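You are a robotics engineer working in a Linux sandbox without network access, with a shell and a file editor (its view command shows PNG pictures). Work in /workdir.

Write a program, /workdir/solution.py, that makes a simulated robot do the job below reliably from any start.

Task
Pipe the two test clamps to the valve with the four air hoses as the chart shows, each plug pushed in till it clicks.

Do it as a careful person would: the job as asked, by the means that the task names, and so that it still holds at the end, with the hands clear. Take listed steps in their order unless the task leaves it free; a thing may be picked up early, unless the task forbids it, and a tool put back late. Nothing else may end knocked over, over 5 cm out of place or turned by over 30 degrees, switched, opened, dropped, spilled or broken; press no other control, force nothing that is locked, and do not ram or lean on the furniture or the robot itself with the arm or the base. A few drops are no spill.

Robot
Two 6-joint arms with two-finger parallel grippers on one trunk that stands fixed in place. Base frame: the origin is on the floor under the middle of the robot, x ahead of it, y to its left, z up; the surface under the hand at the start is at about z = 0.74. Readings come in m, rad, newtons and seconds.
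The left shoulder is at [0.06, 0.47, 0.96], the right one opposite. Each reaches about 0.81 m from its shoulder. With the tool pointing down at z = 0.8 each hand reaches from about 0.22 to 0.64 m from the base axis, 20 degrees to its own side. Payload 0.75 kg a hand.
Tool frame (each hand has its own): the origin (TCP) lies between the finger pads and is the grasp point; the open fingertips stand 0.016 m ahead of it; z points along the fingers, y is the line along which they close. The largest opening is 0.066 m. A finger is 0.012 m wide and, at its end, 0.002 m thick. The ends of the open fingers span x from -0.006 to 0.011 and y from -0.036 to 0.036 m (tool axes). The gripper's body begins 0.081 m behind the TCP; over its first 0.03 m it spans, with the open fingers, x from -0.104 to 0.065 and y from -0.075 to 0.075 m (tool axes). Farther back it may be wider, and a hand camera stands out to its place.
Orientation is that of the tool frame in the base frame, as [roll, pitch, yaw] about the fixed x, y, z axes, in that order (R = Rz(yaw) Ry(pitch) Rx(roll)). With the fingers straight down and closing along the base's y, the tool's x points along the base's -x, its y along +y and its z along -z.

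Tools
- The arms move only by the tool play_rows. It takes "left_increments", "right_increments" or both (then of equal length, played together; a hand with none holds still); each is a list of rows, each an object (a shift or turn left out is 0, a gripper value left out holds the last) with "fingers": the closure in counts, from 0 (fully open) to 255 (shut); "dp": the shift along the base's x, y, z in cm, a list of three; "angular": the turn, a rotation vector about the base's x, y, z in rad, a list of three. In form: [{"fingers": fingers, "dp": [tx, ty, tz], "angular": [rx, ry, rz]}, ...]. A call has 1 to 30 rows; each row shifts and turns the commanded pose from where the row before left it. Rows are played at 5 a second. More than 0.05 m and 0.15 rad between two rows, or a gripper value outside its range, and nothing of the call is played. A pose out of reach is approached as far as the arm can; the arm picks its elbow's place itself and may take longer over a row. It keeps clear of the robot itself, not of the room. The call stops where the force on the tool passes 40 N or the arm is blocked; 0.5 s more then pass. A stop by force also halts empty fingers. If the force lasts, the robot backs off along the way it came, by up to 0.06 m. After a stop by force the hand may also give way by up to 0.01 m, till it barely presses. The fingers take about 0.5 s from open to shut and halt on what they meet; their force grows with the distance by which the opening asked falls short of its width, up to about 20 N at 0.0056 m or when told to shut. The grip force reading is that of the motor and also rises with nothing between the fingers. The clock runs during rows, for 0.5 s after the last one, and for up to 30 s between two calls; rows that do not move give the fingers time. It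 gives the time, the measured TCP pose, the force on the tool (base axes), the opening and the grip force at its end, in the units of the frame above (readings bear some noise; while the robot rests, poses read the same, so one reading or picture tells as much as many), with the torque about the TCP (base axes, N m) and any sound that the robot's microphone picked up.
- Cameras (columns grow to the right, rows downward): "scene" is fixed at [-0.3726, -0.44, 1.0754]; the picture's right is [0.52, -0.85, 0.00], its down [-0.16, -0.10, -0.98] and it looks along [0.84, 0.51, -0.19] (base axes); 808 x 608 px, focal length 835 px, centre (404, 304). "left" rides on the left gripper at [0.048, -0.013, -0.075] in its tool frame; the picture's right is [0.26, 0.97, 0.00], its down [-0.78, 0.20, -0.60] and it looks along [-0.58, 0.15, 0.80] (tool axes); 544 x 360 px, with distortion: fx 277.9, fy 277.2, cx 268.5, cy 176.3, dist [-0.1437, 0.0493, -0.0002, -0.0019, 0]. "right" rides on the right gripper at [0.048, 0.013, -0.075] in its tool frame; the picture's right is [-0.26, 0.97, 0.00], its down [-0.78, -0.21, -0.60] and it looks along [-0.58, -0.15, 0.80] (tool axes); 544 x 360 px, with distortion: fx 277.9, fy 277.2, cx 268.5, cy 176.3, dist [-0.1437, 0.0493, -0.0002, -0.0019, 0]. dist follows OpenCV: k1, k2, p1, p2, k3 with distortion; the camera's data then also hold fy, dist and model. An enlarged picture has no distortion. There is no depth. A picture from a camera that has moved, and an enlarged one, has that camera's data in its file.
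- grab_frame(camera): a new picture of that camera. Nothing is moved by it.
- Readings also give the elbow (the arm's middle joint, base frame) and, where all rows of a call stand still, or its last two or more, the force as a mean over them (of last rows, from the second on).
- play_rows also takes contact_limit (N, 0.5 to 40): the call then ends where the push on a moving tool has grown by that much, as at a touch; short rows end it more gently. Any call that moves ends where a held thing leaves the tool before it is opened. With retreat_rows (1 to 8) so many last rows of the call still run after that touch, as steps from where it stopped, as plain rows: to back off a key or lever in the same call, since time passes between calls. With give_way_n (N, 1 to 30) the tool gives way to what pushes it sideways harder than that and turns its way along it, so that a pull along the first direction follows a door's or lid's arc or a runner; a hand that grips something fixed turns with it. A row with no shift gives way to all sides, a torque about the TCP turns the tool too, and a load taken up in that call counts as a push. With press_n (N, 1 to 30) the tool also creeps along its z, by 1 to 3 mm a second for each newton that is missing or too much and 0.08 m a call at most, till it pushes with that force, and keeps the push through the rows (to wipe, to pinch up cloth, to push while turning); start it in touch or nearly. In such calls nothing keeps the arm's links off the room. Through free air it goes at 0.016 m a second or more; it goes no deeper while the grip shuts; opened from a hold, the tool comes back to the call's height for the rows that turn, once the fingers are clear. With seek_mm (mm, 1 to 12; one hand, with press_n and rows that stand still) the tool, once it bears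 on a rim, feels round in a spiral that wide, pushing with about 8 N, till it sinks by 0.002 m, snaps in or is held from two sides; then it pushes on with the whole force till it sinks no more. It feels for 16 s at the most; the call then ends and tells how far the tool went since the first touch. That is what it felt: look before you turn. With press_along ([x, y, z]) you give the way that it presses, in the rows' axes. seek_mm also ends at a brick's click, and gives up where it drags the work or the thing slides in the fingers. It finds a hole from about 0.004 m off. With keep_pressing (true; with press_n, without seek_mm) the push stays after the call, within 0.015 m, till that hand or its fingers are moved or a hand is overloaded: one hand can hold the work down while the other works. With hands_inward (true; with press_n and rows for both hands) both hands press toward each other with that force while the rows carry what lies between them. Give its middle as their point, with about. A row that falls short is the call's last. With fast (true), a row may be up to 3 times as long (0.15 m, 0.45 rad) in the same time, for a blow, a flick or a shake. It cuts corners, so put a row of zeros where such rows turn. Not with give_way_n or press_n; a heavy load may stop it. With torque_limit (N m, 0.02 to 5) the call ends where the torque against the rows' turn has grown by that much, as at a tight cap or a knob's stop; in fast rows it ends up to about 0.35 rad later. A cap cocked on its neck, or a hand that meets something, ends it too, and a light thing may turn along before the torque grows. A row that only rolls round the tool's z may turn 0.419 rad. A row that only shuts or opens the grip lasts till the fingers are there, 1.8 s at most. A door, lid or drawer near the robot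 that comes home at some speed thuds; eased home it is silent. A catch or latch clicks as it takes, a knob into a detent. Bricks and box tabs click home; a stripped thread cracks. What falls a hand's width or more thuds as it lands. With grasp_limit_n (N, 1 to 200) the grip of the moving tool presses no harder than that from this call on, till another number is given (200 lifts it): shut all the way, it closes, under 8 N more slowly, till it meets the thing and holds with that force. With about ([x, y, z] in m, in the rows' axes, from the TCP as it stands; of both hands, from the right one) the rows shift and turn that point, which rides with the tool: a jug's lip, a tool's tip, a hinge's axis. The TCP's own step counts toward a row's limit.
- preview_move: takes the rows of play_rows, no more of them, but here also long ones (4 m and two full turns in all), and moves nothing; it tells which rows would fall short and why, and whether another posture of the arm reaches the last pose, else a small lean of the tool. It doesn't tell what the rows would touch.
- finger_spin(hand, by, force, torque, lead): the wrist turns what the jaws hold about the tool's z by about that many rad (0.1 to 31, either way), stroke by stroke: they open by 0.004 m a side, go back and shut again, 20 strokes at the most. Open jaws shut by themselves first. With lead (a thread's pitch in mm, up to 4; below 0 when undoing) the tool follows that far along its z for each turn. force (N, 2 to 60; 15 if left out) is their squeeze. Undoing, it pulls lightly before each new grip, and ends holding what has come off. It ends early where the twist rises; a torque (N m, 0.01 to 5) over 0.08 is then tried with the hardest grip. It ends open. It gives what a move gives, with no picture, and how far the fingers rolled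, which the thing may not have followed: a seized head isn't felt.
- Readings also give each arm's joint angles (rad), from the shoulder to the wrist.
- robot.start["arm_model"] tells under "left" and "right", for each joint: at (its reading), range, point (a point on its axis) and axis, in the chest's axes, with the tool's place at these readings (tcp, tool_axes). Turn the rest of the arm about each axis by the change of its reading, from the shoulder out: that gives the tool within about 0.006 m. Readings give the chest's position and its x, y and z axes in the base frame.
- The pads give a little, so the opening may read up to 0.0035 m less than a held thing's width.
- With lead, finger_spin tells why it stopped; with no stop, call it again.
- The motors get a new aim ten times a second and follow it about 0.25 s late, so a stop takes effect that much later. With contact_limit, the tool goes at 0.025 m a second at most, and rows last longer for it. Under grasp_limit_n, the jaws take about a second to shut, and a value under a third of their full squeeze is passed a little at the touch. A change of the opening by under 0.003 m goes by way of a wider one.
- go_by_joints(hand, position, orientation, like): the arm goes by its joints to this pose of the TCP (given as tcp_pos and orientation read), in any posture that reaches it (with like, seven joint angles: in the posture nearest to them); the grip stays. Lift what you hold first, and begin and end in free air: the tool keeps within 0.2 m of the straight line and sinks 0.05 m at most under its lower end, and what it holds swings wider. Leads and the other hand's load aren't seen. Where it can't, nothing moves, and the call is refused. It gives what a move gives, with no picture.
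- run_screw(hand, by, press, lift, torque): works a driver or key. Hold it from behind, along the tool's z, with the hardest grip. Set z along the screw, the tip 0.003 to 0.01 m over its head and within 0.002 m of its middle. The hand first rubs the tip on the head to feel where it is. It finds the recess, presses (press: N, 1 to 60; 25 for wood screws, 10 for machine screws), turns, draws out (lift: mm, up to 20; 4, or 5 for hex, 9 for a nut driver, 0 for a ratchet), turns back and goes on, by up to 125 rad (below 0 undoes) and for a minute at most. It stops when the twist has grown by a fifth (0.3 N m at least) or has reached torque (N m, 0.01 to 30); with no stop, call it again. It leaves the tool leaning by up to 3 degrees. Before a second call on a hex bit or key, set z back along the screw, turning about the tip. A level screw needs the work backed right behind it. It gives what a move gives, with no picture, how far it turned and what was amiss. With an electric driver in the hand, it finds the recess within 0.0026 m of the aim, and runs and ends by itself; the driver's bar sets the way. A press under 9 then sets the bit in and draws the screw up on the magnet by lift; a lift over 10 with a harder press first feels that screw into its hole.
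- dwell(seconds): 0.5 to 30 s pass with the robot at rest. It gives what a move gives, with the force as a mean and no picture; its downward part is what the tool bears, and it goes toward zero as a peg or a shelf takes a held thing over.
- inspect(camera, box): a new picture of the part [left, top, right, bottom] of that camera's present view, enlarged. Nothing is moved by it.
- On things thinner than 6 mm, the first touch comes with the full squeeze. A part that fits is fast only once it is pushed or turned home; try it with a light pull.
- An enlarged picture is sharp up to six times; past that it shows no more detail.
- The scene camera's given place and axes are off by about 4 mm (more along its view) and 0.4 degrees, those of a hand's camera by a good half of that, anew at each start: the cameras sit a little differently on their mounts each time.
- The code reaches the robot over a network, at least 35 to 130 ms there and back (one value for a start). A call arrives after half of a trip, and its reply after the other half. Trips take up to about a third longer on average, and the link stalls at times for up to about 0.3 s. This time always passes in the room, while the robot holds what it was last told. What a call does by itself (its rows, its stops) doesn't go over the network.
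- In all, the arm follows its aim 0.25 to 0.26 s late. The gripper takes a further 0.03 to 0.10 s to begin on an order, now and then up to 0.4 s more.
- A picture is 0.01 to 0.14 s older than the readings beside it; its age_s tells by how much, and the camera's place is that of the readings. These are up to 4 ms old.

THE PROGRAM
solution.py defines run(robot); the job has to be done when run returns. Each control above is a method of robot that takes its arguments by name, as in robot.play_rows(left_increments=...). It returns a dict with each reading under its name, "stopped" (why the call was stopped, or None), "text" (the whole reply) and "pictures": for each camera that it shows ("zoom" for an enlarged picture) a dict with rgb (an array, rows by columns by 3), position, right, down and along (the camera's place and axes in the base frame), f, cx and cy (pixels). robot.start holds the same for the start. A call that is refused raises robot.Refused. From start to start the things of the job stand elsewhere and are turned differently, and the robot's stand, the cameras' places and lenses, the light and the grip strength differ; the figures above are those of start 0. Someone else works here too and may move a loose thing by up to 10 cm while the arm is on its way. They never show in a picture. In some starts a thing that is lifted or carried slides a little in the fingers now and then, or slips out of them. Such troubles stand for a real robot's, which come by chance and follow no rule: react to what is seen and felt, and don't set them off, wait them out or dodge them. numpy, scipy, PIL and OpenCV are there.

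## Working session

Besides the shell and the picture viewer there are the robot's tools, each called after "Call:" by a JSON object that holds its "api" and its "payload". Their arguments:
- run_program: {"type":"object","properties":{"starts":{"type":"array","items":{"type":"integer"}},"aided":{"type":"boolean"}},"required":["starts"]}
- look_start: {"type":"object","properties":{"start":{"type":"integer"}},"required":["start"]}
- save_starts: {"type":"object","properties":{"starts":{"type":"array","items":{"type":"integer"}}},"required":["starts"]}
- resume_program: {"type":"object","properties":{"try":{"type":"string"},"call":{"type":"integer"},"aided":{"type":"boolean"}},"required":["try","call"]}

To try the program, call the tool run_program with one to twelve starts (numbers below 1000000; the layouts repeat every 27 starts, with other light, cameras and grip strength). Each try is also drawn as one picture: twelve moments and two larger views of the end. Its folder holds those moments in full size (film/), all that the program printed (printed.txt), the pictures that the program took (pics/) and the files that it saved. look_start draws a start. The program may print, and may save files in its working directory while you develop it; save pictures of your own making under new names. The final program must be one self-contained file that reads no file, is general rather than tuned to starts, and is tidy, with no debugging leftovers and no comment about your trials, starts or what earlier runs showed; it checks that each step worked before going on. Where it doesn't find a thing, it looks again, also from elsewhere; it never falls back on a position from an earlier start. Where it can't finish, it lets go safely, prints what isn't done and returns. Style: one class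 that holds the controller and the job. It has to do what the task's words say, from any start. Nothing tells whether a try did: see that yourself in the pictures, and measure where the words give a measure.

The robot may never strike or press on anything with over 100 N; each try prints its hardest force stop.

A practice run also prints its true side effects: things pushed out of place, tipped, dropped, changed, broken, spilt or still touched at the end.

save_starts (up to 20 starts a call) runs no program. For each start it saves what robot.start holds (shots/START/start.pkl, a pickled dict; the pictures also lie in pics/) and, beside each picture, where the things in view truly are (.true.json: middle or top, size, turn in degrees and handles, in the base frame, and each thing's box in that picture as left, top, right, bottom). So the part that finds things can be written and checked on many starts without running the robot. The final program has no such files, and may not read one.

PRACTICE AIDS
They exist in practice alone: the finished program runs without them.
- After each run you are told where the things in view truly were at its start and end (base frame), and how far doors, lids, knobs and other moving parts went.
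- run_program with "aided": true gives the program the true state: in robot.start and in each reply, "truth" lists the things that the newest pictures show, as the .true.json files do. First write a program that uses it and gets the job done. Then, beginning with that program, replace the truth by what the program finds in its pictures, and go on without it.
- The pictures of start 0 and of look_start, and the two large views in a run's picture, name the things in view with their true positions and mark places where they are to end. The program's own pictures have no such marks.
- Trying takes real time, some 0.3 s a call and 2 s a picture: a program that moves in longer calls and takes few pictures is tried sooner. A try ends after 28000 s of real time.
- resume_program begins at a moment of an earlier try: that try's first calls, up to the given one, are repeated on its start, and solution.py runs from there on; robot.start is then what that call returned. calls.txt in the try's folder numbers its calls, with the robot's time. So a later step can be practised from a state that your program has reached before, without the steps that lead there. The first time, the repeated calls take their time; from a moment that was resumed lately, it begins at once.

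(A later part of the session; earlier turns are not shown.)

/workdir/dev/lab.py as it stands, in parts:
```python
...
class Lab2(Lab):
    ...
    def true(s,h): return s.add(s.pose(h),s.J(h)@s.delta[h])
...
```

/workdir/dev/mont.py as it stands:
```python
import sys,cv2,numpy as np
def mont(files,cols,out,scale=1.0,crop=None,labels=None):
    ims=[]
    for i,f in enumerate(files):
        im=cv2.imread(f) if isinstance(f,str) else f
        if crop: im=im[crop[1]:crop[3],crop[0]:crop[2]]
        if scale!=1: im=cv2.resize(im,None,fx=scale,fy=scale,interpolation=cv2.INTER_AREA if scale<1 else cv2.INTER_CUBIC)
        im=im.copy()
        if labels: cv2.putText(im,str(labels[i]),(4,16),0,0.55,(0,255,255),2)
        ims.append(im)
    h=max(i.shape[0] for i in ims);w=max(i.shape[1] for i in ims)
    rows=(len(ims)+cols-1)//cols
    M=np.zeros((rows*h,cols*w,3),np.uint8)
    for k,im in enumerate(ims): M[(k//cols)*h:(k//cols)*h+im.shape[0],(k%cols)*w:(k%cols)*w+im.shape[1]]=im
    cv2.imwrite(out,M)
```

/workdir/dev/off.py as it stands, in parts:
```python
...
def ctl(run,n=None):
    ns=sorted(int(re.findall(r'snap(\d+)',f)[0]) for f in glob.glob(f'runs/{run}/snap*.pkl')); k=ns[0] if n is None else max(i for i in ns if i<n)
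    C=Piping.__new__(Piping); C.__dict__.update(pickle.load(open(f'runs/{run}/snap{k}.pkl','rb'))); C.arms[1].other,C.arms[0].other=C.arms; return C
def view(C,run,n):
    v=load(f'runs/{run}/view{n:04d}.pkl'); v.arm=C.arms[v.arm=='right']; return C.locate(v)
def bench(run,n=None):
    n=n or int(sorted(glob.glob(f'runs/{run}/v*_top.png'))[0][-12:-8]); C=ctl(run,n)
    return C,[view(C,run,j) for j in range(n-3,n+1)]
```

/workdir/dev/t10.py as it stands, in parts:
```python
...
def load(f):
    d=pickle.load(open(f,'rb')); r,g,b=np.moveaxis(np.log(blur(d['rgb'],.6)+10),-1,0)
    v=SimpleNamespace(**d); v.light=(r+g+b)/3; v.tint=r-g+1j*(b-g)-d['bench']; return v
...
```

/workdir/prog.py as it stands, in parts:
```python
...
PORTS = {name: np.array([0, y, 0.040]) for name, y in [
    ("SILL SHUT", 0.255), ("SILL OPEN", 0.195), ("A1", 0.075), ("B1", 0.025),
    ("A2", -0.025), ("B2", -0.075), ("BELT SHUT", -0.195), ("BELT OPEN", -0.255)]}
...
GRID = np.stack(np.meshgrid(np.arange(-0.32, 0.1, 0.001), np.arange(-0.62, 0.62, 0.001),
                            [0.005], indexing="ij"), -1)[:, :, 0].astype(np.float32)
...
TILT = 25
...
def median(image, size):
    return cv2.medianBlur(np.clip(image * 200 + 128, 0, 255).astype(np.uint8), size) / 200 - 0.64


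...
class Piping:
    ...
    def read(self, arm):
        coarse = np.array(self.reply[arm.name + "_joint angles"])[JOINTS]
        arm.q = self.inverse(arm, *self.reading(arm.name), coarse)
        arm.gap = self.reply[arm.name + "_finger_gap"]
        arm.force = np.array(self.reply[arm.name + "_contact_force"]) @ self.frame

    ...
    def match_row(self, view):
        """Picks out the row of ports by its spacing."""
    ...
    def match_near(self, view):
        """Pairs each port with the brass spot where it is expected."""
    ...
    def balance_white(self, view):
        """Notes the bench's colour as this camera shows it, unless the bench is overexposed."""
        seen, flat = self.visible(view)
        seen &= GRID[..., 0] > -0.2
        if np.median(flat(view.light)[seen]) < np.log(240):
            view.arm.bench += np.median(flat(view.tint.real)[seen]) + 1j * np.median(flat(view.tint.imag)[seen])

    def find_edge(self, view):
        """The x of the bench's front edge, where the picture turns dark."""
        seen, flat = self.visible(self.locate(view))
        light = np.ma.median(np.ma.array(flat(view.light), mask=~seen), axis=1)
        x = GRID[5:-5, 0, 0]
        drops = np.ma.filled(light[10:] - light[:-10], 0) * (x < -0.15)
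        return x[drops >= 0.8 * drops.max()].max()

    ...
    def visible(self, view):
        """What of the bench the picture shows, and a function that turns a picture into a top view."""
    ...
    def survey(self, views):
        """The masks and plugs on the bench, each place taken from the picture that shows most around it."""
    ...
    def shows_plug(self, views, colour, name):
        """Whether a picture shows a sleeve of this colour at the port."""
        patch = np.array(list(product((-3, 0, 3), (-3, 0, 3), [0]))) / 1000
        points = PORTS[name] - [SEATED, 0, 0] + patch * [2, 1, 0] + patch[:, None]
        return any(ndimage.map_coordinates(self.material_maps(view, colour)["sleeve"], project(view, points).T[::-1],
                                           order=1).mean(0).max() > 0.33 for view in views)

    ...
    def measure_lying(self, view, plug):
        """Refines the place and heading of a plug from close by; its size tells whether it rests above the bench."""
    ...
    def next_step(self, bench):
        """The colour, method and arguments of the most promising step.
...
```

View /workdir/tmp/p1.png

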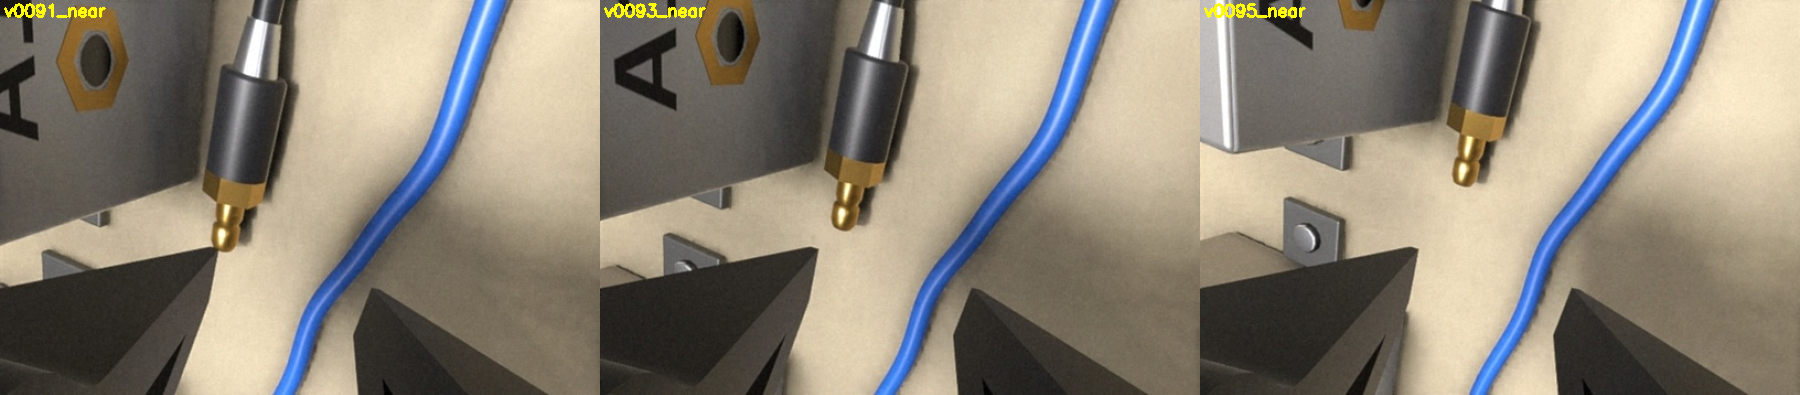

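```bash
cd /workdir; python3 - <<'E'
import ast,re,collections
src=open('prog.py').read()
tree=ast.parse(src)
names=collections.Counter(re.findall(r'[A-Za-z_]\w*',src))
defs=[]
for n in ast.walk(tree):
    if isinstance(n,ast.FunctionDef): defs.append(n.name)
for n in tree.body:
    if isinstance(n,ast.Assign):
        for t in n.targets:
            defs+= [e.id for e in (t.elts if isinstance(t,ast.Tuple) else [t])]
print('once:',[d for d in defs if names[d]<2])
print('twice:',[d for d in defs if names[d]==2 and d.isupper()])
print('no doc:',[n.name for n in ast.walk(tree) if isinstance(n,ast.FunctionDef) and not ast.get_docstring(n)])
L=src.splitlines()
print('long',[(i+1,len(l)) for i,l in enumerate(L) if len(l)>120])
# unused locals / args
for f in ast.walk(tree):
    if isinstance(f,ast.FunctionDef):
        loads={n.id for n in ast.walk(f) if isinstance(n,ast.Name) and isinstance(n.ctx,ast.Load)}
        stores={n.id for n in ast.walk(f) if isinstance(n,ast.Name) and isinstance(n.ctx,ast.Store)}|{a.arg for a in f.args.args}
        u=stores-loads-{'_'}
        if u: print(f.name,u)
attrs=collections.Counter(re.findall(r'\.(\w+)',src))
print([k for k in set(re.findall(r'(\w+)=',src)) if attrs[k]==0])
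E
cat dev/tracer.py | head -150
```

```text
once: ['run', '__init__']
twice: ['BLOCKS', 'PORT_RADIUS', 'PORT_BORE', 'BENCH_END', 'STAND_HEIGHT', 'PLUG', 'EDGE_NOISE', 'PLUG_END', 'NOSE', 'STIFFNESS', 'MOST_SAG', 'FULL_REACH', 'GRIPPER', 'FINGER_END', 'BARE_VIEWS', 'ROW_VIEW', 'PORT_VIEWS', 'WATCH', 'LOOKOUTS', 'HANGING', 'SET_ASIDE', 'HALVES', 'SLIT', 'AIMS', 'ROUNDS']
no doc: ['turn', 'turn_between', 'tool_axes', 'shifted', 'drawn_back', 'wrap', 'along', 'heading_of', 'length', 'blur', 'median', 'disc', 'grown', 'project', 'rays', 'unproject', 'port_parts', 'run', 'pixels_of', '__init__', 'make_arm', 'reading', 'read', 'inverse', 'pose', 'to_wrist', 'within_reach', 'collides', 'listen', 'send', 'set_fingers', 'picture', 'locate', 'find_rig', 'ports_fitted', 'arm_for', 'material_maps', 'check_hold', 'unpin', 'let_go', 'failures_at', 'clicked', 'plug_in', 'put_back', 'do_step', 'pipe', 'work', 'parts', 'misfit', 'flat', 'centre', 'parts', 'clear', 'beyond', 'parts', 'share']
long [(76, 122), (258, 125), (265, 123), (288, 122), (378, 122), (662, 124), (664, 123), (791, 125), (795, 123), (819, 127), (823, 126), (939, 129), (1008, 121)]
outline {'materials'}
find_plugs {'self'}
['order', 'slack', 'pace', 'default', 'mode', 'learn', 'variant', 'repeat', 'camera', 'axis', 'f_scale', 'indexing', 'box', 'return_index', 'cval', 'about', 'x_scale', 'loss', 'backwards', 'speck', 'key', 'margin', 'initial', 'seconds', 'returnPoints', 'mask']
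"""dev harness: runs prog.Piping with logging, overlays, snapshots"""
import sys,os,time,pickle,traceback,importlib
sys.path[:0]=['/workdir','/workdir/dev']
import prog
from prog import *
np.set_printoptions(precision=1,suppress=True,linewidth=220)
BG={'blue':(255,80,0),'black':(0,0,0),'green':(0,170,0),'red':(0,0,255),'brass':(0,200,255)}
MM=np.array([1000,1000,1000,1,1,1])
def px(p): return (int((p[1]-GRID[0,0,1])*1000),int((p[0]-GRID[0,0,0])*1000))
class Rec:
    def __init__(s,robot,n=0): s._r=robot; s.start=robot.start; s.Refused=robot.Refused; s.log=[]; s.n=n; s.truth=[]; s.rgb=None
    def __getattr__(s,k):
        f=getattr(s._r,k)
        def g(**kw):
            r=f(**kw); s.n+=1
            if r.get('pictures'): s.rgb=list(r['pictures'].values())[0]['rgb']; s.truth=r.get('truth') or []
            t=r.get('text','')
            for l in t.split('\n'):
                if l.startswith('stops so far'): continue
                if 'heard' in l: P('   HEARD',l)
                elif k not in('inspect','grab_frame') and not l.startswith(('time:','left_','right_','chest ','left joints allow','right joints allow','stopped in')): P('   TEXT',l)
            if 'out of reach' in t: P('   JOINTS',r['left_joint angles'],r['right_joint angles'])
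            if r.get('stopped'): P('   STOPPED',r['stopped'])
            return r
        return g
OUT=None; RB=None; CAP=5
def P(*a):
    if OUT: print(f'[{RB.n}]',*a,file=OUT,flush=True)
def overlay(view,parts,col,im):
    k=im.shape[1]/view.light.shape[1]
    for m,pts in parts:
        cv2.polylines(im,[cv2.convexHull(np.rint(((project(view,pts)+.5)*k-.5)*16).astype(np.int32))],True,col,1,cv2.LINE_AA,4)
SHARE=[0]
_fit=prog.fit_outline
def fit(view,maps,parts_of,start,*a,**k):
    r=_fit(view,maps,parts_of,start,*a,**k); x=r[0]; SHARE[0]=r[1]
    if OUT:
        im=np.ascontiguousarray(view.rgb[...,::-1]); overlay(view,parts_of(start),(0,255,255),im); overlay(view,parts_of(x),(255,0,255),im)
        cv2.putText(im,'%.2f'%r[1],(480,20),0,.6,(255,255,255),2); cv2.imwrite(f'v{RB.n:04d}_fit.jpg',im)
    return r
prog.fit_outline=fit
class T(Piping):
    def picture(s,arm,*a,**k):
        v=super().picture(arm,*a,**k); v.rgb=s.robot.rgb; v.n=s.robot.n; v.truth=s.robot.truth
        pickle.dump(v if 0 else dict(q=v.q,gap=v.gap,arm=arm.name,lens=v.lens,tcp=v.tcp,tool=v.tool,place=v.place,axes=v.axes,bench=arm.bench,eye=arm.eye,eye_axes=arm.eye_axes,truth=v.truth,origin=s.origin,frame=s.frame,rgb=v.rgb),open(f'view{v.n:04d}.pkl','wb'))
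        return v
    def true_plugs(s,view,colour):
        return [((np.array(t['centre'])-s.origin)@s.frame,t['yaw']+90) for t in view.truth if t['name']==colour+' hose plug']
    def find_rig(s,*a):
        super().find_rig(*a); P('eyes',[(a.mount-a.eye)*1000 for a in s.arms]); P('rig',s.origin*1000,heading_of(s.frame[:,0]).round(1),'edge',s.edge,[np.degrees(a.offset) for a in s.arms],[np.round(a.bench,2) for a in s.arms])
    def survey(s,views):
        B=super().survey(views); B.views=views
        im=np.full(GRID.shape,150,np.uint8); im[np.any([v.seen for v in views],0)]=255
        for n in B.masks: im[B.masks[n]]=BG[n]
        for p in B.plugs: cv2.line(im,px(p.place),px(p.place[:2]+.05*along(p.heading)),(255,0,255),2)
        if len(views)>1: s._im=im; s._imn=s.robot.n; s.save()
        return B
    def overview(s,*a):
        s.snap(); P('ROUND t',round(s.reply['time']),'fitted',len(s.fitted)); return super().overview(*a)
    def save(s): cv2.imwrite(f'v{s._imn:04d}_top.png',s._im[::-1,::-1][40:])
    def scene(s,B,colour,*a,**k):
        S=super().scene(B,colour,*a,**k); views=B.views
        if len(views)>1:
            for p in S.bits: cv2.circle(s._im,px(p.place),1,(0,255,255),-1)
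            s.save()
        else: cv2.imwrite(f'v{s.robot.n:04d}_near.jpg',views[0].rgb[...,::-1])
        P('  scene',colour,len(views),[(np.round(p.place[:2]*1000),int(p.heading),round(float(p.score),2)) for p in S.plugs],len(S.bits),'| true',list({(*np.round(p[:3]*1000).astype(int).tolist(),int(wrap(h))) for v in views for p,h in s.true_plugs(v,colour)}))
        return S
    def plan_shift(s,*a,**k):
        P('  end',a[1]*1000); t=time.time(); r=super().plan_shift(*a,**k); g,goal=r[:2]
        P('  tow plan',g.arm.name,'r',g.spot.radius,g.pose*MM,'open',round(g.opening*1000),'cost',round(g.cost,2),'->',goal*MM,round(time.time()-t,1))
        cv2.arrowedLine(s._im,px(g.pose),px(goal),(0,120,255),2,tipLength=.05); s.save(); return r
    def look_closely(s,*a,**k):
        g=super().look_closely(*a,**k); P('  close',*((g.pose*MM,'open',round(g.opening*1000),'cost',round(g.cost,2)) if g else ['NONE'])); return g
    def grasp(s,grip,*a,**k):
        cv2.circle(s._im,px(grip.pose),16,(0,120,255),2); s.save(); P(' take',grip.arm.name,grip.spot.radius,grip.pose*MM,'cost',round(grip.cost,2)); g=super().grasp(grip,*a,**k)
        P('  taken err',(drawn_back(grip.arm.put_down,-.003)-g.pose)*MM,'gap',round(grip.arm.gap*1000,1),'grip',s.reply[grip.arm.name+'_gripper_force']); return g
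    def measure_held(s,arm,*a,**k):
        t=time.time(); r=super().measure_held(arm,*a,**k); P('  held',r[:5]*[1000,1000,1000,1,1],'port',r[5:]*1000,'pose',s.pose(arm)*MM,'gap',round(arm.gap*1000,1),'share %.2f'%SHARE[0]); return r
    def aim(s,arm,aims,*a,**k):
        super().aim(arm,aims,*a,**k)
        if getattr(s,'_td',None) is not None: s._td.append((round(float(s.pose(arm)[2]-s._ref[2])*1000,1),round(float(arm.force[2]),1)))
        if getattr(s,'_verbose',0): P('     ',(s.pose(arm)-s.unwound(arm,s._ref))*MM,'F',arm.force,'gap',round(arm.gap*1000,1),'tip',s.true_tip(arm))
    def true_tip(s,arm):
        tcp=s.origin+s.frame@s.pose(arm)[:3]
        ts=[t for t in s.reply.get('truth') or [] if 'plug' in t['name'] and length(np.array(t['centre'])-tcp)<0.025]
        if not ts: return None
        t=ts[0]; o=np.array([min((.435,.485,.535),key=lambda v:abs(v-s.origin[0])),min((-.04,.01,.06),key=lambda v:abs(v-s.origin[1])),.74])
        c=np.array(t['centre']); port=min(ROW+o,key=lambda p:length(p-c)); h=wrap(t['yaw']+90)
        return np.r_[(c+np.r_[.0285*along(h),0]-port)*1000,h]
    def verbose(s,f,*a,**k):
        s._verbose=1
        try: return f(*a,**k)
        finally: s._verbose=0
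    def touch_down(s,arm,pose,*a,**k):
        s._ref=pose; n=s.robot.n; s._td=[]
        try: return super().touch_down(arm,pose,*a,**k)
        finally: P('  down in',s.robot.n-n,s._td); s._td=None
    def push(s,arm,mouth,*a,**k):
        s._ref=mouth; P('  push from',(s.pose(arm)-mouth)*MM,'mouth',mouth*MM,'F',arm.force); r=s.verbose(super().push,arm,mouth,*a,**k); P('  pushed',s.clicked(),round(r*1000,1),'bias',arm.bias*1000); return r
    def let_go(s,arm,*a,**k):
        P('  let go',arm.name,s.pose(arm)*MM,'gap',round(arm.gap*1000,1)); super().let_go(arm,*a,**k)
    def attempt(s,step,*a):
        def logged(*a):
            try: step(*a)
            except RuntimeError as e: P('  RECOVER',repr(e)); raise
        return super().attempt(logged,*a)
    def next_step(s,*a):
        r=super().next_step(*a); P('ATTEMPT',r[1].__name__,[r[0]]+([next(n for n in CHART[r[0]] if n not in s.fitted)] if r[1].__name__=='plug_in' else [])); return r
    def lying_over(s,m,a):
        r=super().lying_over(m,a)
        if r: P('  under',a,r)
        return r
    def lay_out(s,*a):
        super().lay_out(*a); s.shot('laid')
    def find_fingertips(s,*a):
        super().find_fingertips(*a); P('  tips share %.2f'%SHARE[0])
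    def move(s,arm,*a,**k):
        super().move(arm,*a,**k)
        e=(s.pose(arm)-s.unwound(arm,s.within_reach(arm,a[-1])))*MM
        if abs(e[:3]).max()>22 or abs(e[3:]).max()>6: P('   OFF',arm.name,e,'at',a[-1]*MM,'sag',np.degrees(arm.sag))
    def hangs_over(s,*a):
        r=super().hangs_over(*a); cv2.imwrite(f'v{s.robot.n:04d}_look.jpg',s.robot.rgb[...,::-1]); P('  HANGS' if r else '  tail fine'); return r
    def recover(s,*a):
        super().recover(*a); s._setbacks=getattr(s,'_setbacks',0)+1
        if s._setbacks>=CAP: raise SystemError('cap')
    def pin(s,scene,arm,*a):
        super().pin(scene,arm,*a)
        if scene.covers: P('  PINNED' if arm.other.put_down is not None else '  NOPIN',[c.colour for c in scene.covers])
    def push_from_behind(s,*a):
        P('  BEHIND'); super().push_from_behind(*a)
    def shot(s,tag=''):
        r=s.robot.grab_frame(camera='scene'); cv2.imwrite(f'v{s.robot.n:04d}_scene.jpg',r['pictures']['scene']['rgb'][...,::-1])
        P('  shot',tag,[(t['name'].split()[0],*np.round(((np.array(t['centre'])-s.origin)@s.frame)*1000).astype(int).tolist(),int(wrap(t['yaw']+90))) for t in r.get('truth') or [] if 'plug' in t['name']])
    def tail(s,colour,arm):
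        r=s.robot.grab_frame(camera='scene'); cv2.imwrite(f'v{s.robot.n:04d}_scene.jpg',r['pictures']['scene']['rgb'][...,::-1]); p=s.pose(arm)
        ts=[((np.array(t['centre'])-s.origin)@s.frame,t) for t in r.get('truth') or [] if t['name']==colour+' hose plug']
        return [(*np.round(c*1000).astype(int).tolist(),int(wrap(t['yaw']+90)),t.get('tilt')) for c,t in ts if length(c-p[:3])>0.04]
    def snap(s):
        d={k:v for k,v in s.__dict__.items() if k not in('robot','sightings','_im')}; d['reply']={k:v for k,v in d['reply'].items() if k!='pictures'}
        pickle.dump(d,open(f'snap{s.robot.n}.pkl','wb'))
def main(robot,script=None,resume=None):
    global OUT,RB
    OUT=open('out.txt','w'); RB=Rec(robot,resume[1] if resume else 0); t0=time.time()
    try:
        if resume:
            C=T.__new__(T); C.__dict__.update(pickle.load(open(f'/workdir/runs/{resume[0]}/snap{resume[1]}.pkl','rb'))); C.robot=RB; C.sightings=[]; C.__dict__.setdefault('popped',False); C.__dict__.setdefault('finished',False)
            C.arms[1].other,C.arms[0].other=C.arms
            for a in C.arms: a.__dict__.setdefault('mount',a.eye); a.__dict__.setdefault('limits',(np.array([[-3.05433, 3.05433], [-1.81514, 1.22173], [0.03491, 3.10669], [-3.05433, 3.05433], [-1.8326, 2.19911], [-3.05433, 3.05433]])+[.1,-.1]).T)
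        else: C=T(RB)
```

```bash
cd /workdir; cat dev/off.py; cat dev/t19.py | head -40
```

```text
"""offline: rebuild controller + views from a run"""
import sys,glob,pickle,re; sys.path[:0]=['/workdir','/workdir/dev']
from prog import *
from t10 import load
np.set_printoptions(precision=1,suppress=True,linewidth=200)
def ctl(run,n=None):
    ns=sorted(int(re.findall(r'snap(\d+)',f)[0]) for f in glob.glob(f'runs/{run}/snap*.pkl')); k=ns[0] if n is None else max(i for i in ns if i<n)
    C=Piping.__new__(Piping); C.__dict__.update(pickle.load(open(f'runs/{run}/snap{k}.pkl','rb'))); C.arms[1].other,C.arms[0].other=C.arms; return C
def view(C,run,n):
    v=load(f'runs/{run}/view{n:04d}.pkl'); v.arm=C.arms[v.arm=='right']; return C.locate(v)
def bench(run,n=None):
    n=n or int(sorted(glob.glob(f'runs/{run}/v*_top.png'))[0][-12:-8]); C=ctl(run,n)
    return C,[view(C,run,j) for j in range(n-3,n+1)]
from off import *
from mont import mont
BG={'blue':(255,80,0),'black':(0,0,0),'green':(0,170,0),'red':(0,0,255),'brass':(0,200,255)}
def px(p): return (int((p[1]-GRID[0,0,1])*1000),int((p[0]-GRID[0,0,0])*1000))
ims=[]
for a in sys.argv[1:]:
    run,_,n=a.partition(':'); C,vs=bench(run,int(n) if n else None); C.edge=-.25; B=C.survey(vs); r=C.next_step(B)
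    im=np.full(GRID.shape,150,np.uint8); im[np.any([v.seen for v in vs],0)]=255
    for k in B.masks: im[B.masks[k]]=BG[k]
    if r[1].__name__=='shift':
        g,goal=C.plan_shift(*r[2:])[:2]; print(a,r[0],'end',r[3]*1000,g.arm.name,g.pose*[1e3,1e3,1e3,1,1,1],round(g.cost,1),'->',goal*[1e3,1e3,1e3,1,1,1])
        cv2.arrowedLine(im,px(g.pose),px(goal),(0,120,255),2,tipLength=.05)
    else: g=r[2]; print(a,r[0],'plug_in',g.pose*[1e3,1e3,1e3,1,1,1],round(g.cost,1))
    cv2.circle(im,px(g.pose),16,(0,120,255),2); im=im[::-1,::-1][40:360,100:1140].copy(); cv2.putText(im,a,(5,25),0,.8,(0,255,255),2); ims.append(im)
mont(ims,2,'tmp/p1.png',.68)
```

```bash
cd /workdir; cat > dev/t31.py <<'E'
# perception on blank / noisy pictures: which exceptions come up?
from off import *
import traceback,warnings,copy
rng=np.random.default_rng(0)
def spoil(v,kind):
    v=copy.copy(v)
    if kind=='blank': v.light=v.light*0+5; v.tint=v.tint*0
    if kind=='noise': v.light=v.light*0+5+rng.normal(0,.5,v.light.shape).astype(np.float32); v.tint=(rng.normal(0,.2,v.light.shape)+1j*rng.normal(0,.2,v.light.shape)).astype(np.complex64)
    if kind=='away': v.place=v.place+[0,3,0]
    return v
for kind in ('blank','noise','away'):
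    C,vs=bench('064_start222'); vs=[spoil(v,kind) for v in vs]; v=vs[0]
    C.locate=lambda v:v
    C.picture=lambda *a:v
    plug=SimpleNamespace(colour='red',place=np.array([-.1,.2,.0075]),heading=90.,radius=.0075)
    lay=np.r_[0.002,0,0.011,TILT,0,PORTS['A1']]
    tests=dict(match_row=lambda:C.match_row(v),match_near=lambda:C.match_near(v),edge=lambda:C.find_edge(v),
      step=lambda:C.next_step(C.survey(vs)),lying=lambda:C.measure_lying(v,plug),shows=lambda:C.shows_plug(vs,'red','B2'),
      white=lambda:(C.balance_white(v),v.arm.bench)[1])
    for n,f in tests.items():
        try:
            with warnings.catch_warnings():
                warnings.simplefilter('ignore'); r=f()
            print(kind,n,'ok',str(r)[:40].replace('\n',' '))
        except Exception as e: print(kind,n,repr(e)[:90],traceback.extract_tb(e.__traceback__)[2].lineno if len(traceback.extract_tb(e.__traceback__))>2 else '')
E
timeout 500 python3 dev/t31.py
```

```text
blank match_row ok None
blank match_near ok None
blank edge ok 0.095
blank step RuntimeError('no loose hose is in sight') 1209
blank lying ok None
blank shows ok False
blank white ok (0.07013825-0.18248923j)
noise match_row ok None
noise match_near ok None
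noise edge ok -0.174
noise step ok ('black', <bound method Piping.shift of 
noise lying ok None
noise shows ok False
noise white ok (0.06899328-0.18124531j)
away match_row ok (namespace(q=array([ 0.4, -0. ,  1.1,  0
away match_near ok None
away edge ok 0.095
away step RuntimeError('no loose hose is in sight') 1209
away lying ok None
away shows ok False
away white ok (0.07013825-0.18248923j)
```

Call:
{"api": "save_starts", "payload": {"starts": [5003,40111,123457,250002,333334,480017,555555,640003,777778,865001,930011,999999]}}

```text
shots/5003: start.pkl, pics/000_scene.true.json, pics/000_right.true.json, pics/000_left.true.json
shots/40111: start.pkl, pics/000_scene.true.json, pics/000_right.true.json, pics/000_left.true.json
shots/123457: start.pkl, pics/000_scene.true.json, pics/000_right.true.json, pics/000_left.true.json
shots/250002: start.pkl, pics/000_scene.true.json, pics/000_right.true.json, pics/000_left.true.json
shots/333334: start.pkl, pics/000_scene.true.json, pics/000_right.true.json, pics/000_left.true.json
shots/480017: start.pkl, pics/000_scene.true.json, pics/000_right.true.json, pics/000_left.true.json
shots/555555: start.pkl, pics/000_scene.true.json, pics/000_right.true.json, pics/000_left.true.json
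shots/640003: start.pkl, pics/000_scene.true.json, pics/000_right.true.json, pics/000_left.true.json
shots/777778: start.pkl, pics/000_scene.true.json, pics/000_right.true.json, pics/000_left.true.json
shots/865001: start.pkl, pics/000_scene.true.json, pics/000_right.true.json, pics/000_left.true.json
shots/930011: start.pkl, pics/000_scene.true.json, pics/000_right.true.json, pics/000_left.true.json
shots/999999: start.pkl, pics/000_scene.true.json, pics/000_right.true.json, pics/000_left.true.json
```

```bash
cd /workdir; python3 - <<'E'
import json,cv2,numpy as np
ims=[]
for s in [5003, 40111, 123457, 250002, 333334, 480017, 555555, 640003, 777778, 865001, 930011, 999999]:
    best=None
    for cam in ('scene','left','right'):
        T=json.load(open(f'shots/{s}/pics/000_{cam}.true.json'))
        T=T if isinstance(T,list) else T.get('things',T)
        for t in T:
            if 'chart' in t['name']: best=best or (cam,t['box'])
    im=cv2.imread(f'shots/{s}/pics/000_scene.png')
    print(s,best)
    ims.append(cv2.resize(im[250:520,380:808],None,fx=1,fy=1))
cv2.imwrite('tmp/p1.png',np.vstack([np.hstack(ims[i:i+4]) for i in (0,4,8)]))
E
```

```text
5003 None
40111 None
123457 None
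250002 None
333334 None
480017 None
555555 None
640003 None
777778 None
865001 None
930011 None
999999 None
```

View /workdir/tmp/p1.png

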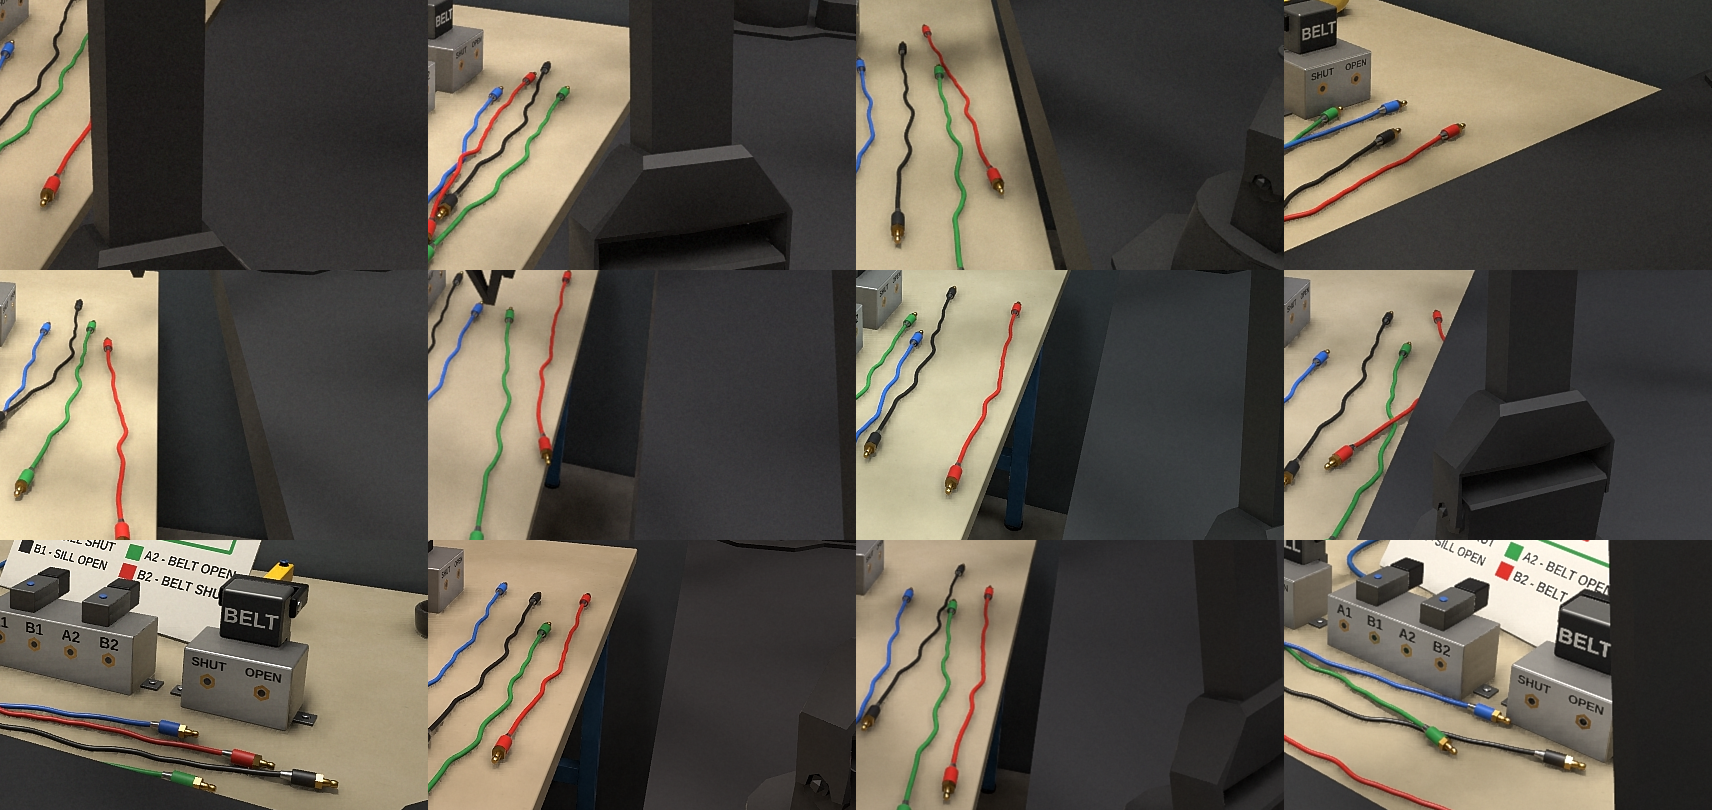

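```bash
cd /workdir; python3 - <<'E'
import json,cv2,numpy as np,pickle
ims=[]
for s in [5003, 40111, 123457, 250002, 333334, 480017, 555555, 640003, 777778, 865001, 930011, 999999]:
    d=pickle.load(open(f'shots/{s}/start.pkl','rb'))['pictures']['scene']
    v=np.array([.66,0,.84])-d['position']; z=v@d['along']
    x,y=d['cx']+d['f']*(v@d['right'])/z,d['cy']+d['f']*(v@d['down'])/z
    k=430/(d['f']*.52/z)
    M=np.array([[k,0,215-k*x],[0,k,150-k*y]])
    im=cv2.warpAffine(d['rgb'][...,::-1].copy(),M,(430,300),flags=cv2.INTER_CUBIC); cv2.putText(im,str(s),(3,290),0,.6,(0,255,255),2); ims.append(im)
cv2.imwrite('tmp/p1.png',np.vstack([np.hstack(ims[i:i+4]) for i in (0,4,8)]))
E
```

```text
(no output)
```

View /workdir/tmp/p1.png

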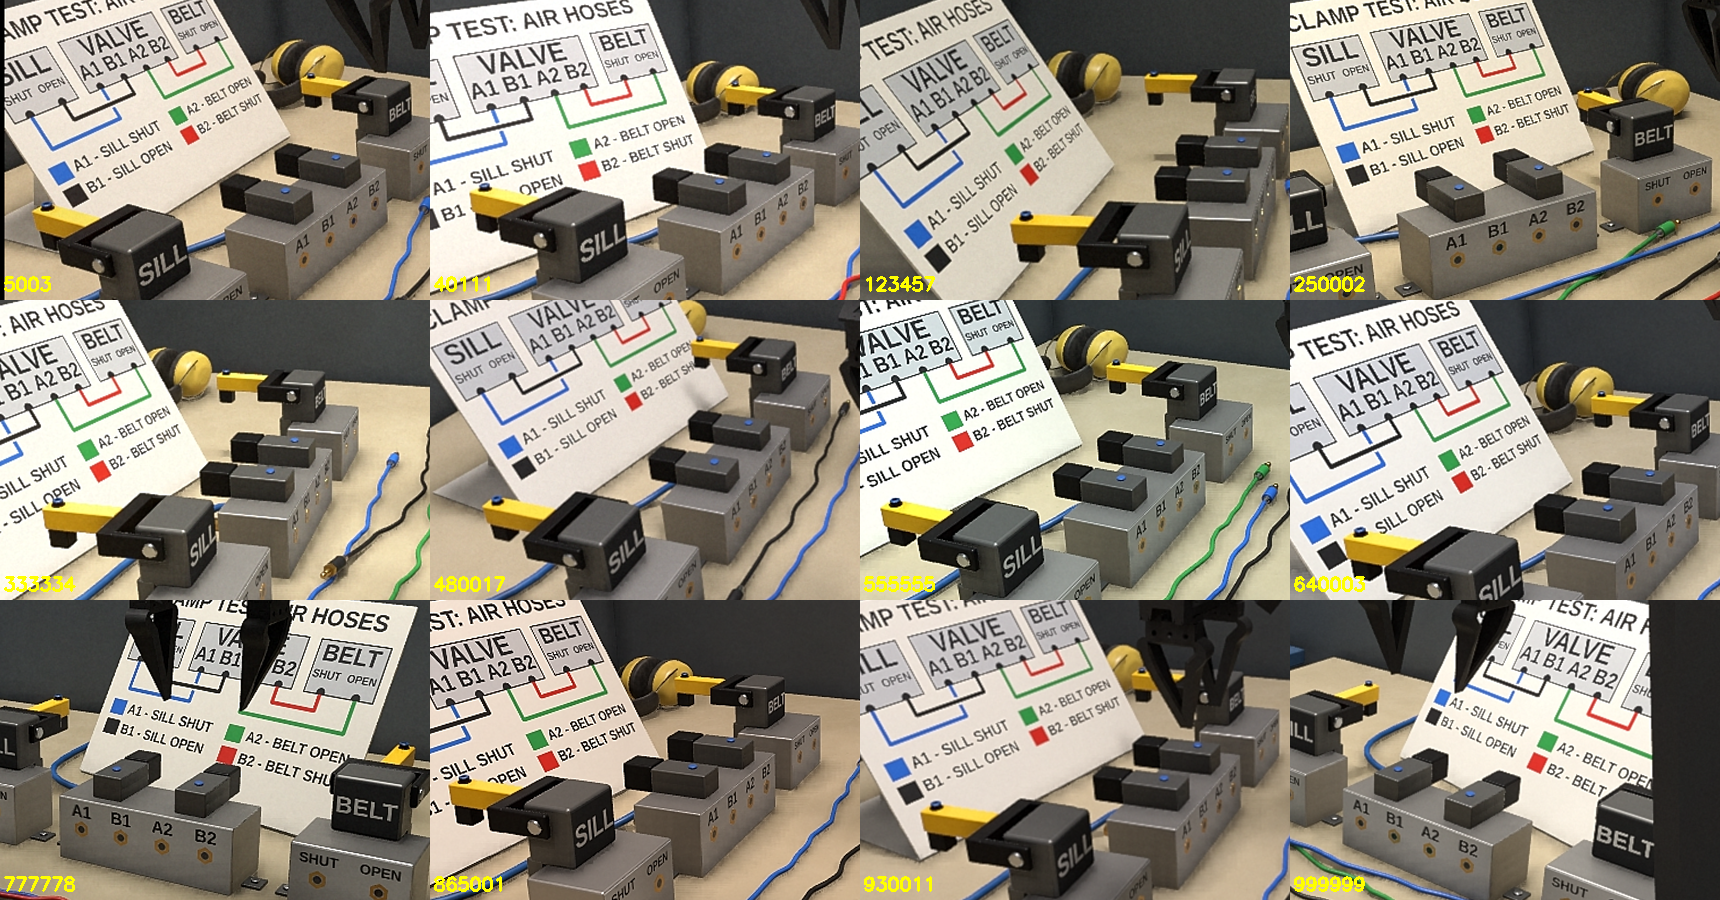

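```bash
cd /workdir; cat > dev/t32.py <<'E'
from off import *
import os
out=[]
for run in sorted(glob.glob('runs/06[1-4]_*')):
    run=run.split('/')[-1]; C=ctl(run); C.edge=-.3
    ns=sorted(int(f[-8:-4]) for f in glob.glob(f'runs/{run}/view00[0-3]*.pkl'))
    for n in ns:
        if n>33: continue
        v=view(C,run,n)
        if v.tcp[2]<.4: continue
        seen,flat=C.visible(v)
        light=np.ma.median(np.ma.array(flat(v.light),mask=~seen),axis=1); x=GRID[5:-5,0,0]
        drops=np.ma.filled(light[10:]-light[:-10],0)*(x<-.15)
        out.append((round(float(drops.max()),2),round(float(C.find_edge(v)),3),run))
out.sort(); print(len(out),out[:6],out[-2:]); print(min(o[1] for o in out),max(o[1] for o in out))
E
python3 dev/t32.py
```

```text
96 [(0.49, -0.249, '061_start93'), (0.56, -0.252, '062_start130'), (0.59, -0.246, '062_start153'), (0.6, -0.251, '061_start106'), (0.62, -0.251, '061_start103'), (0.63, -0.254, '064_start218')] [(1.28, -0.253, '062_start147'), (1.35, -0.251, '063_start231')]
-0.262 -0.246
```

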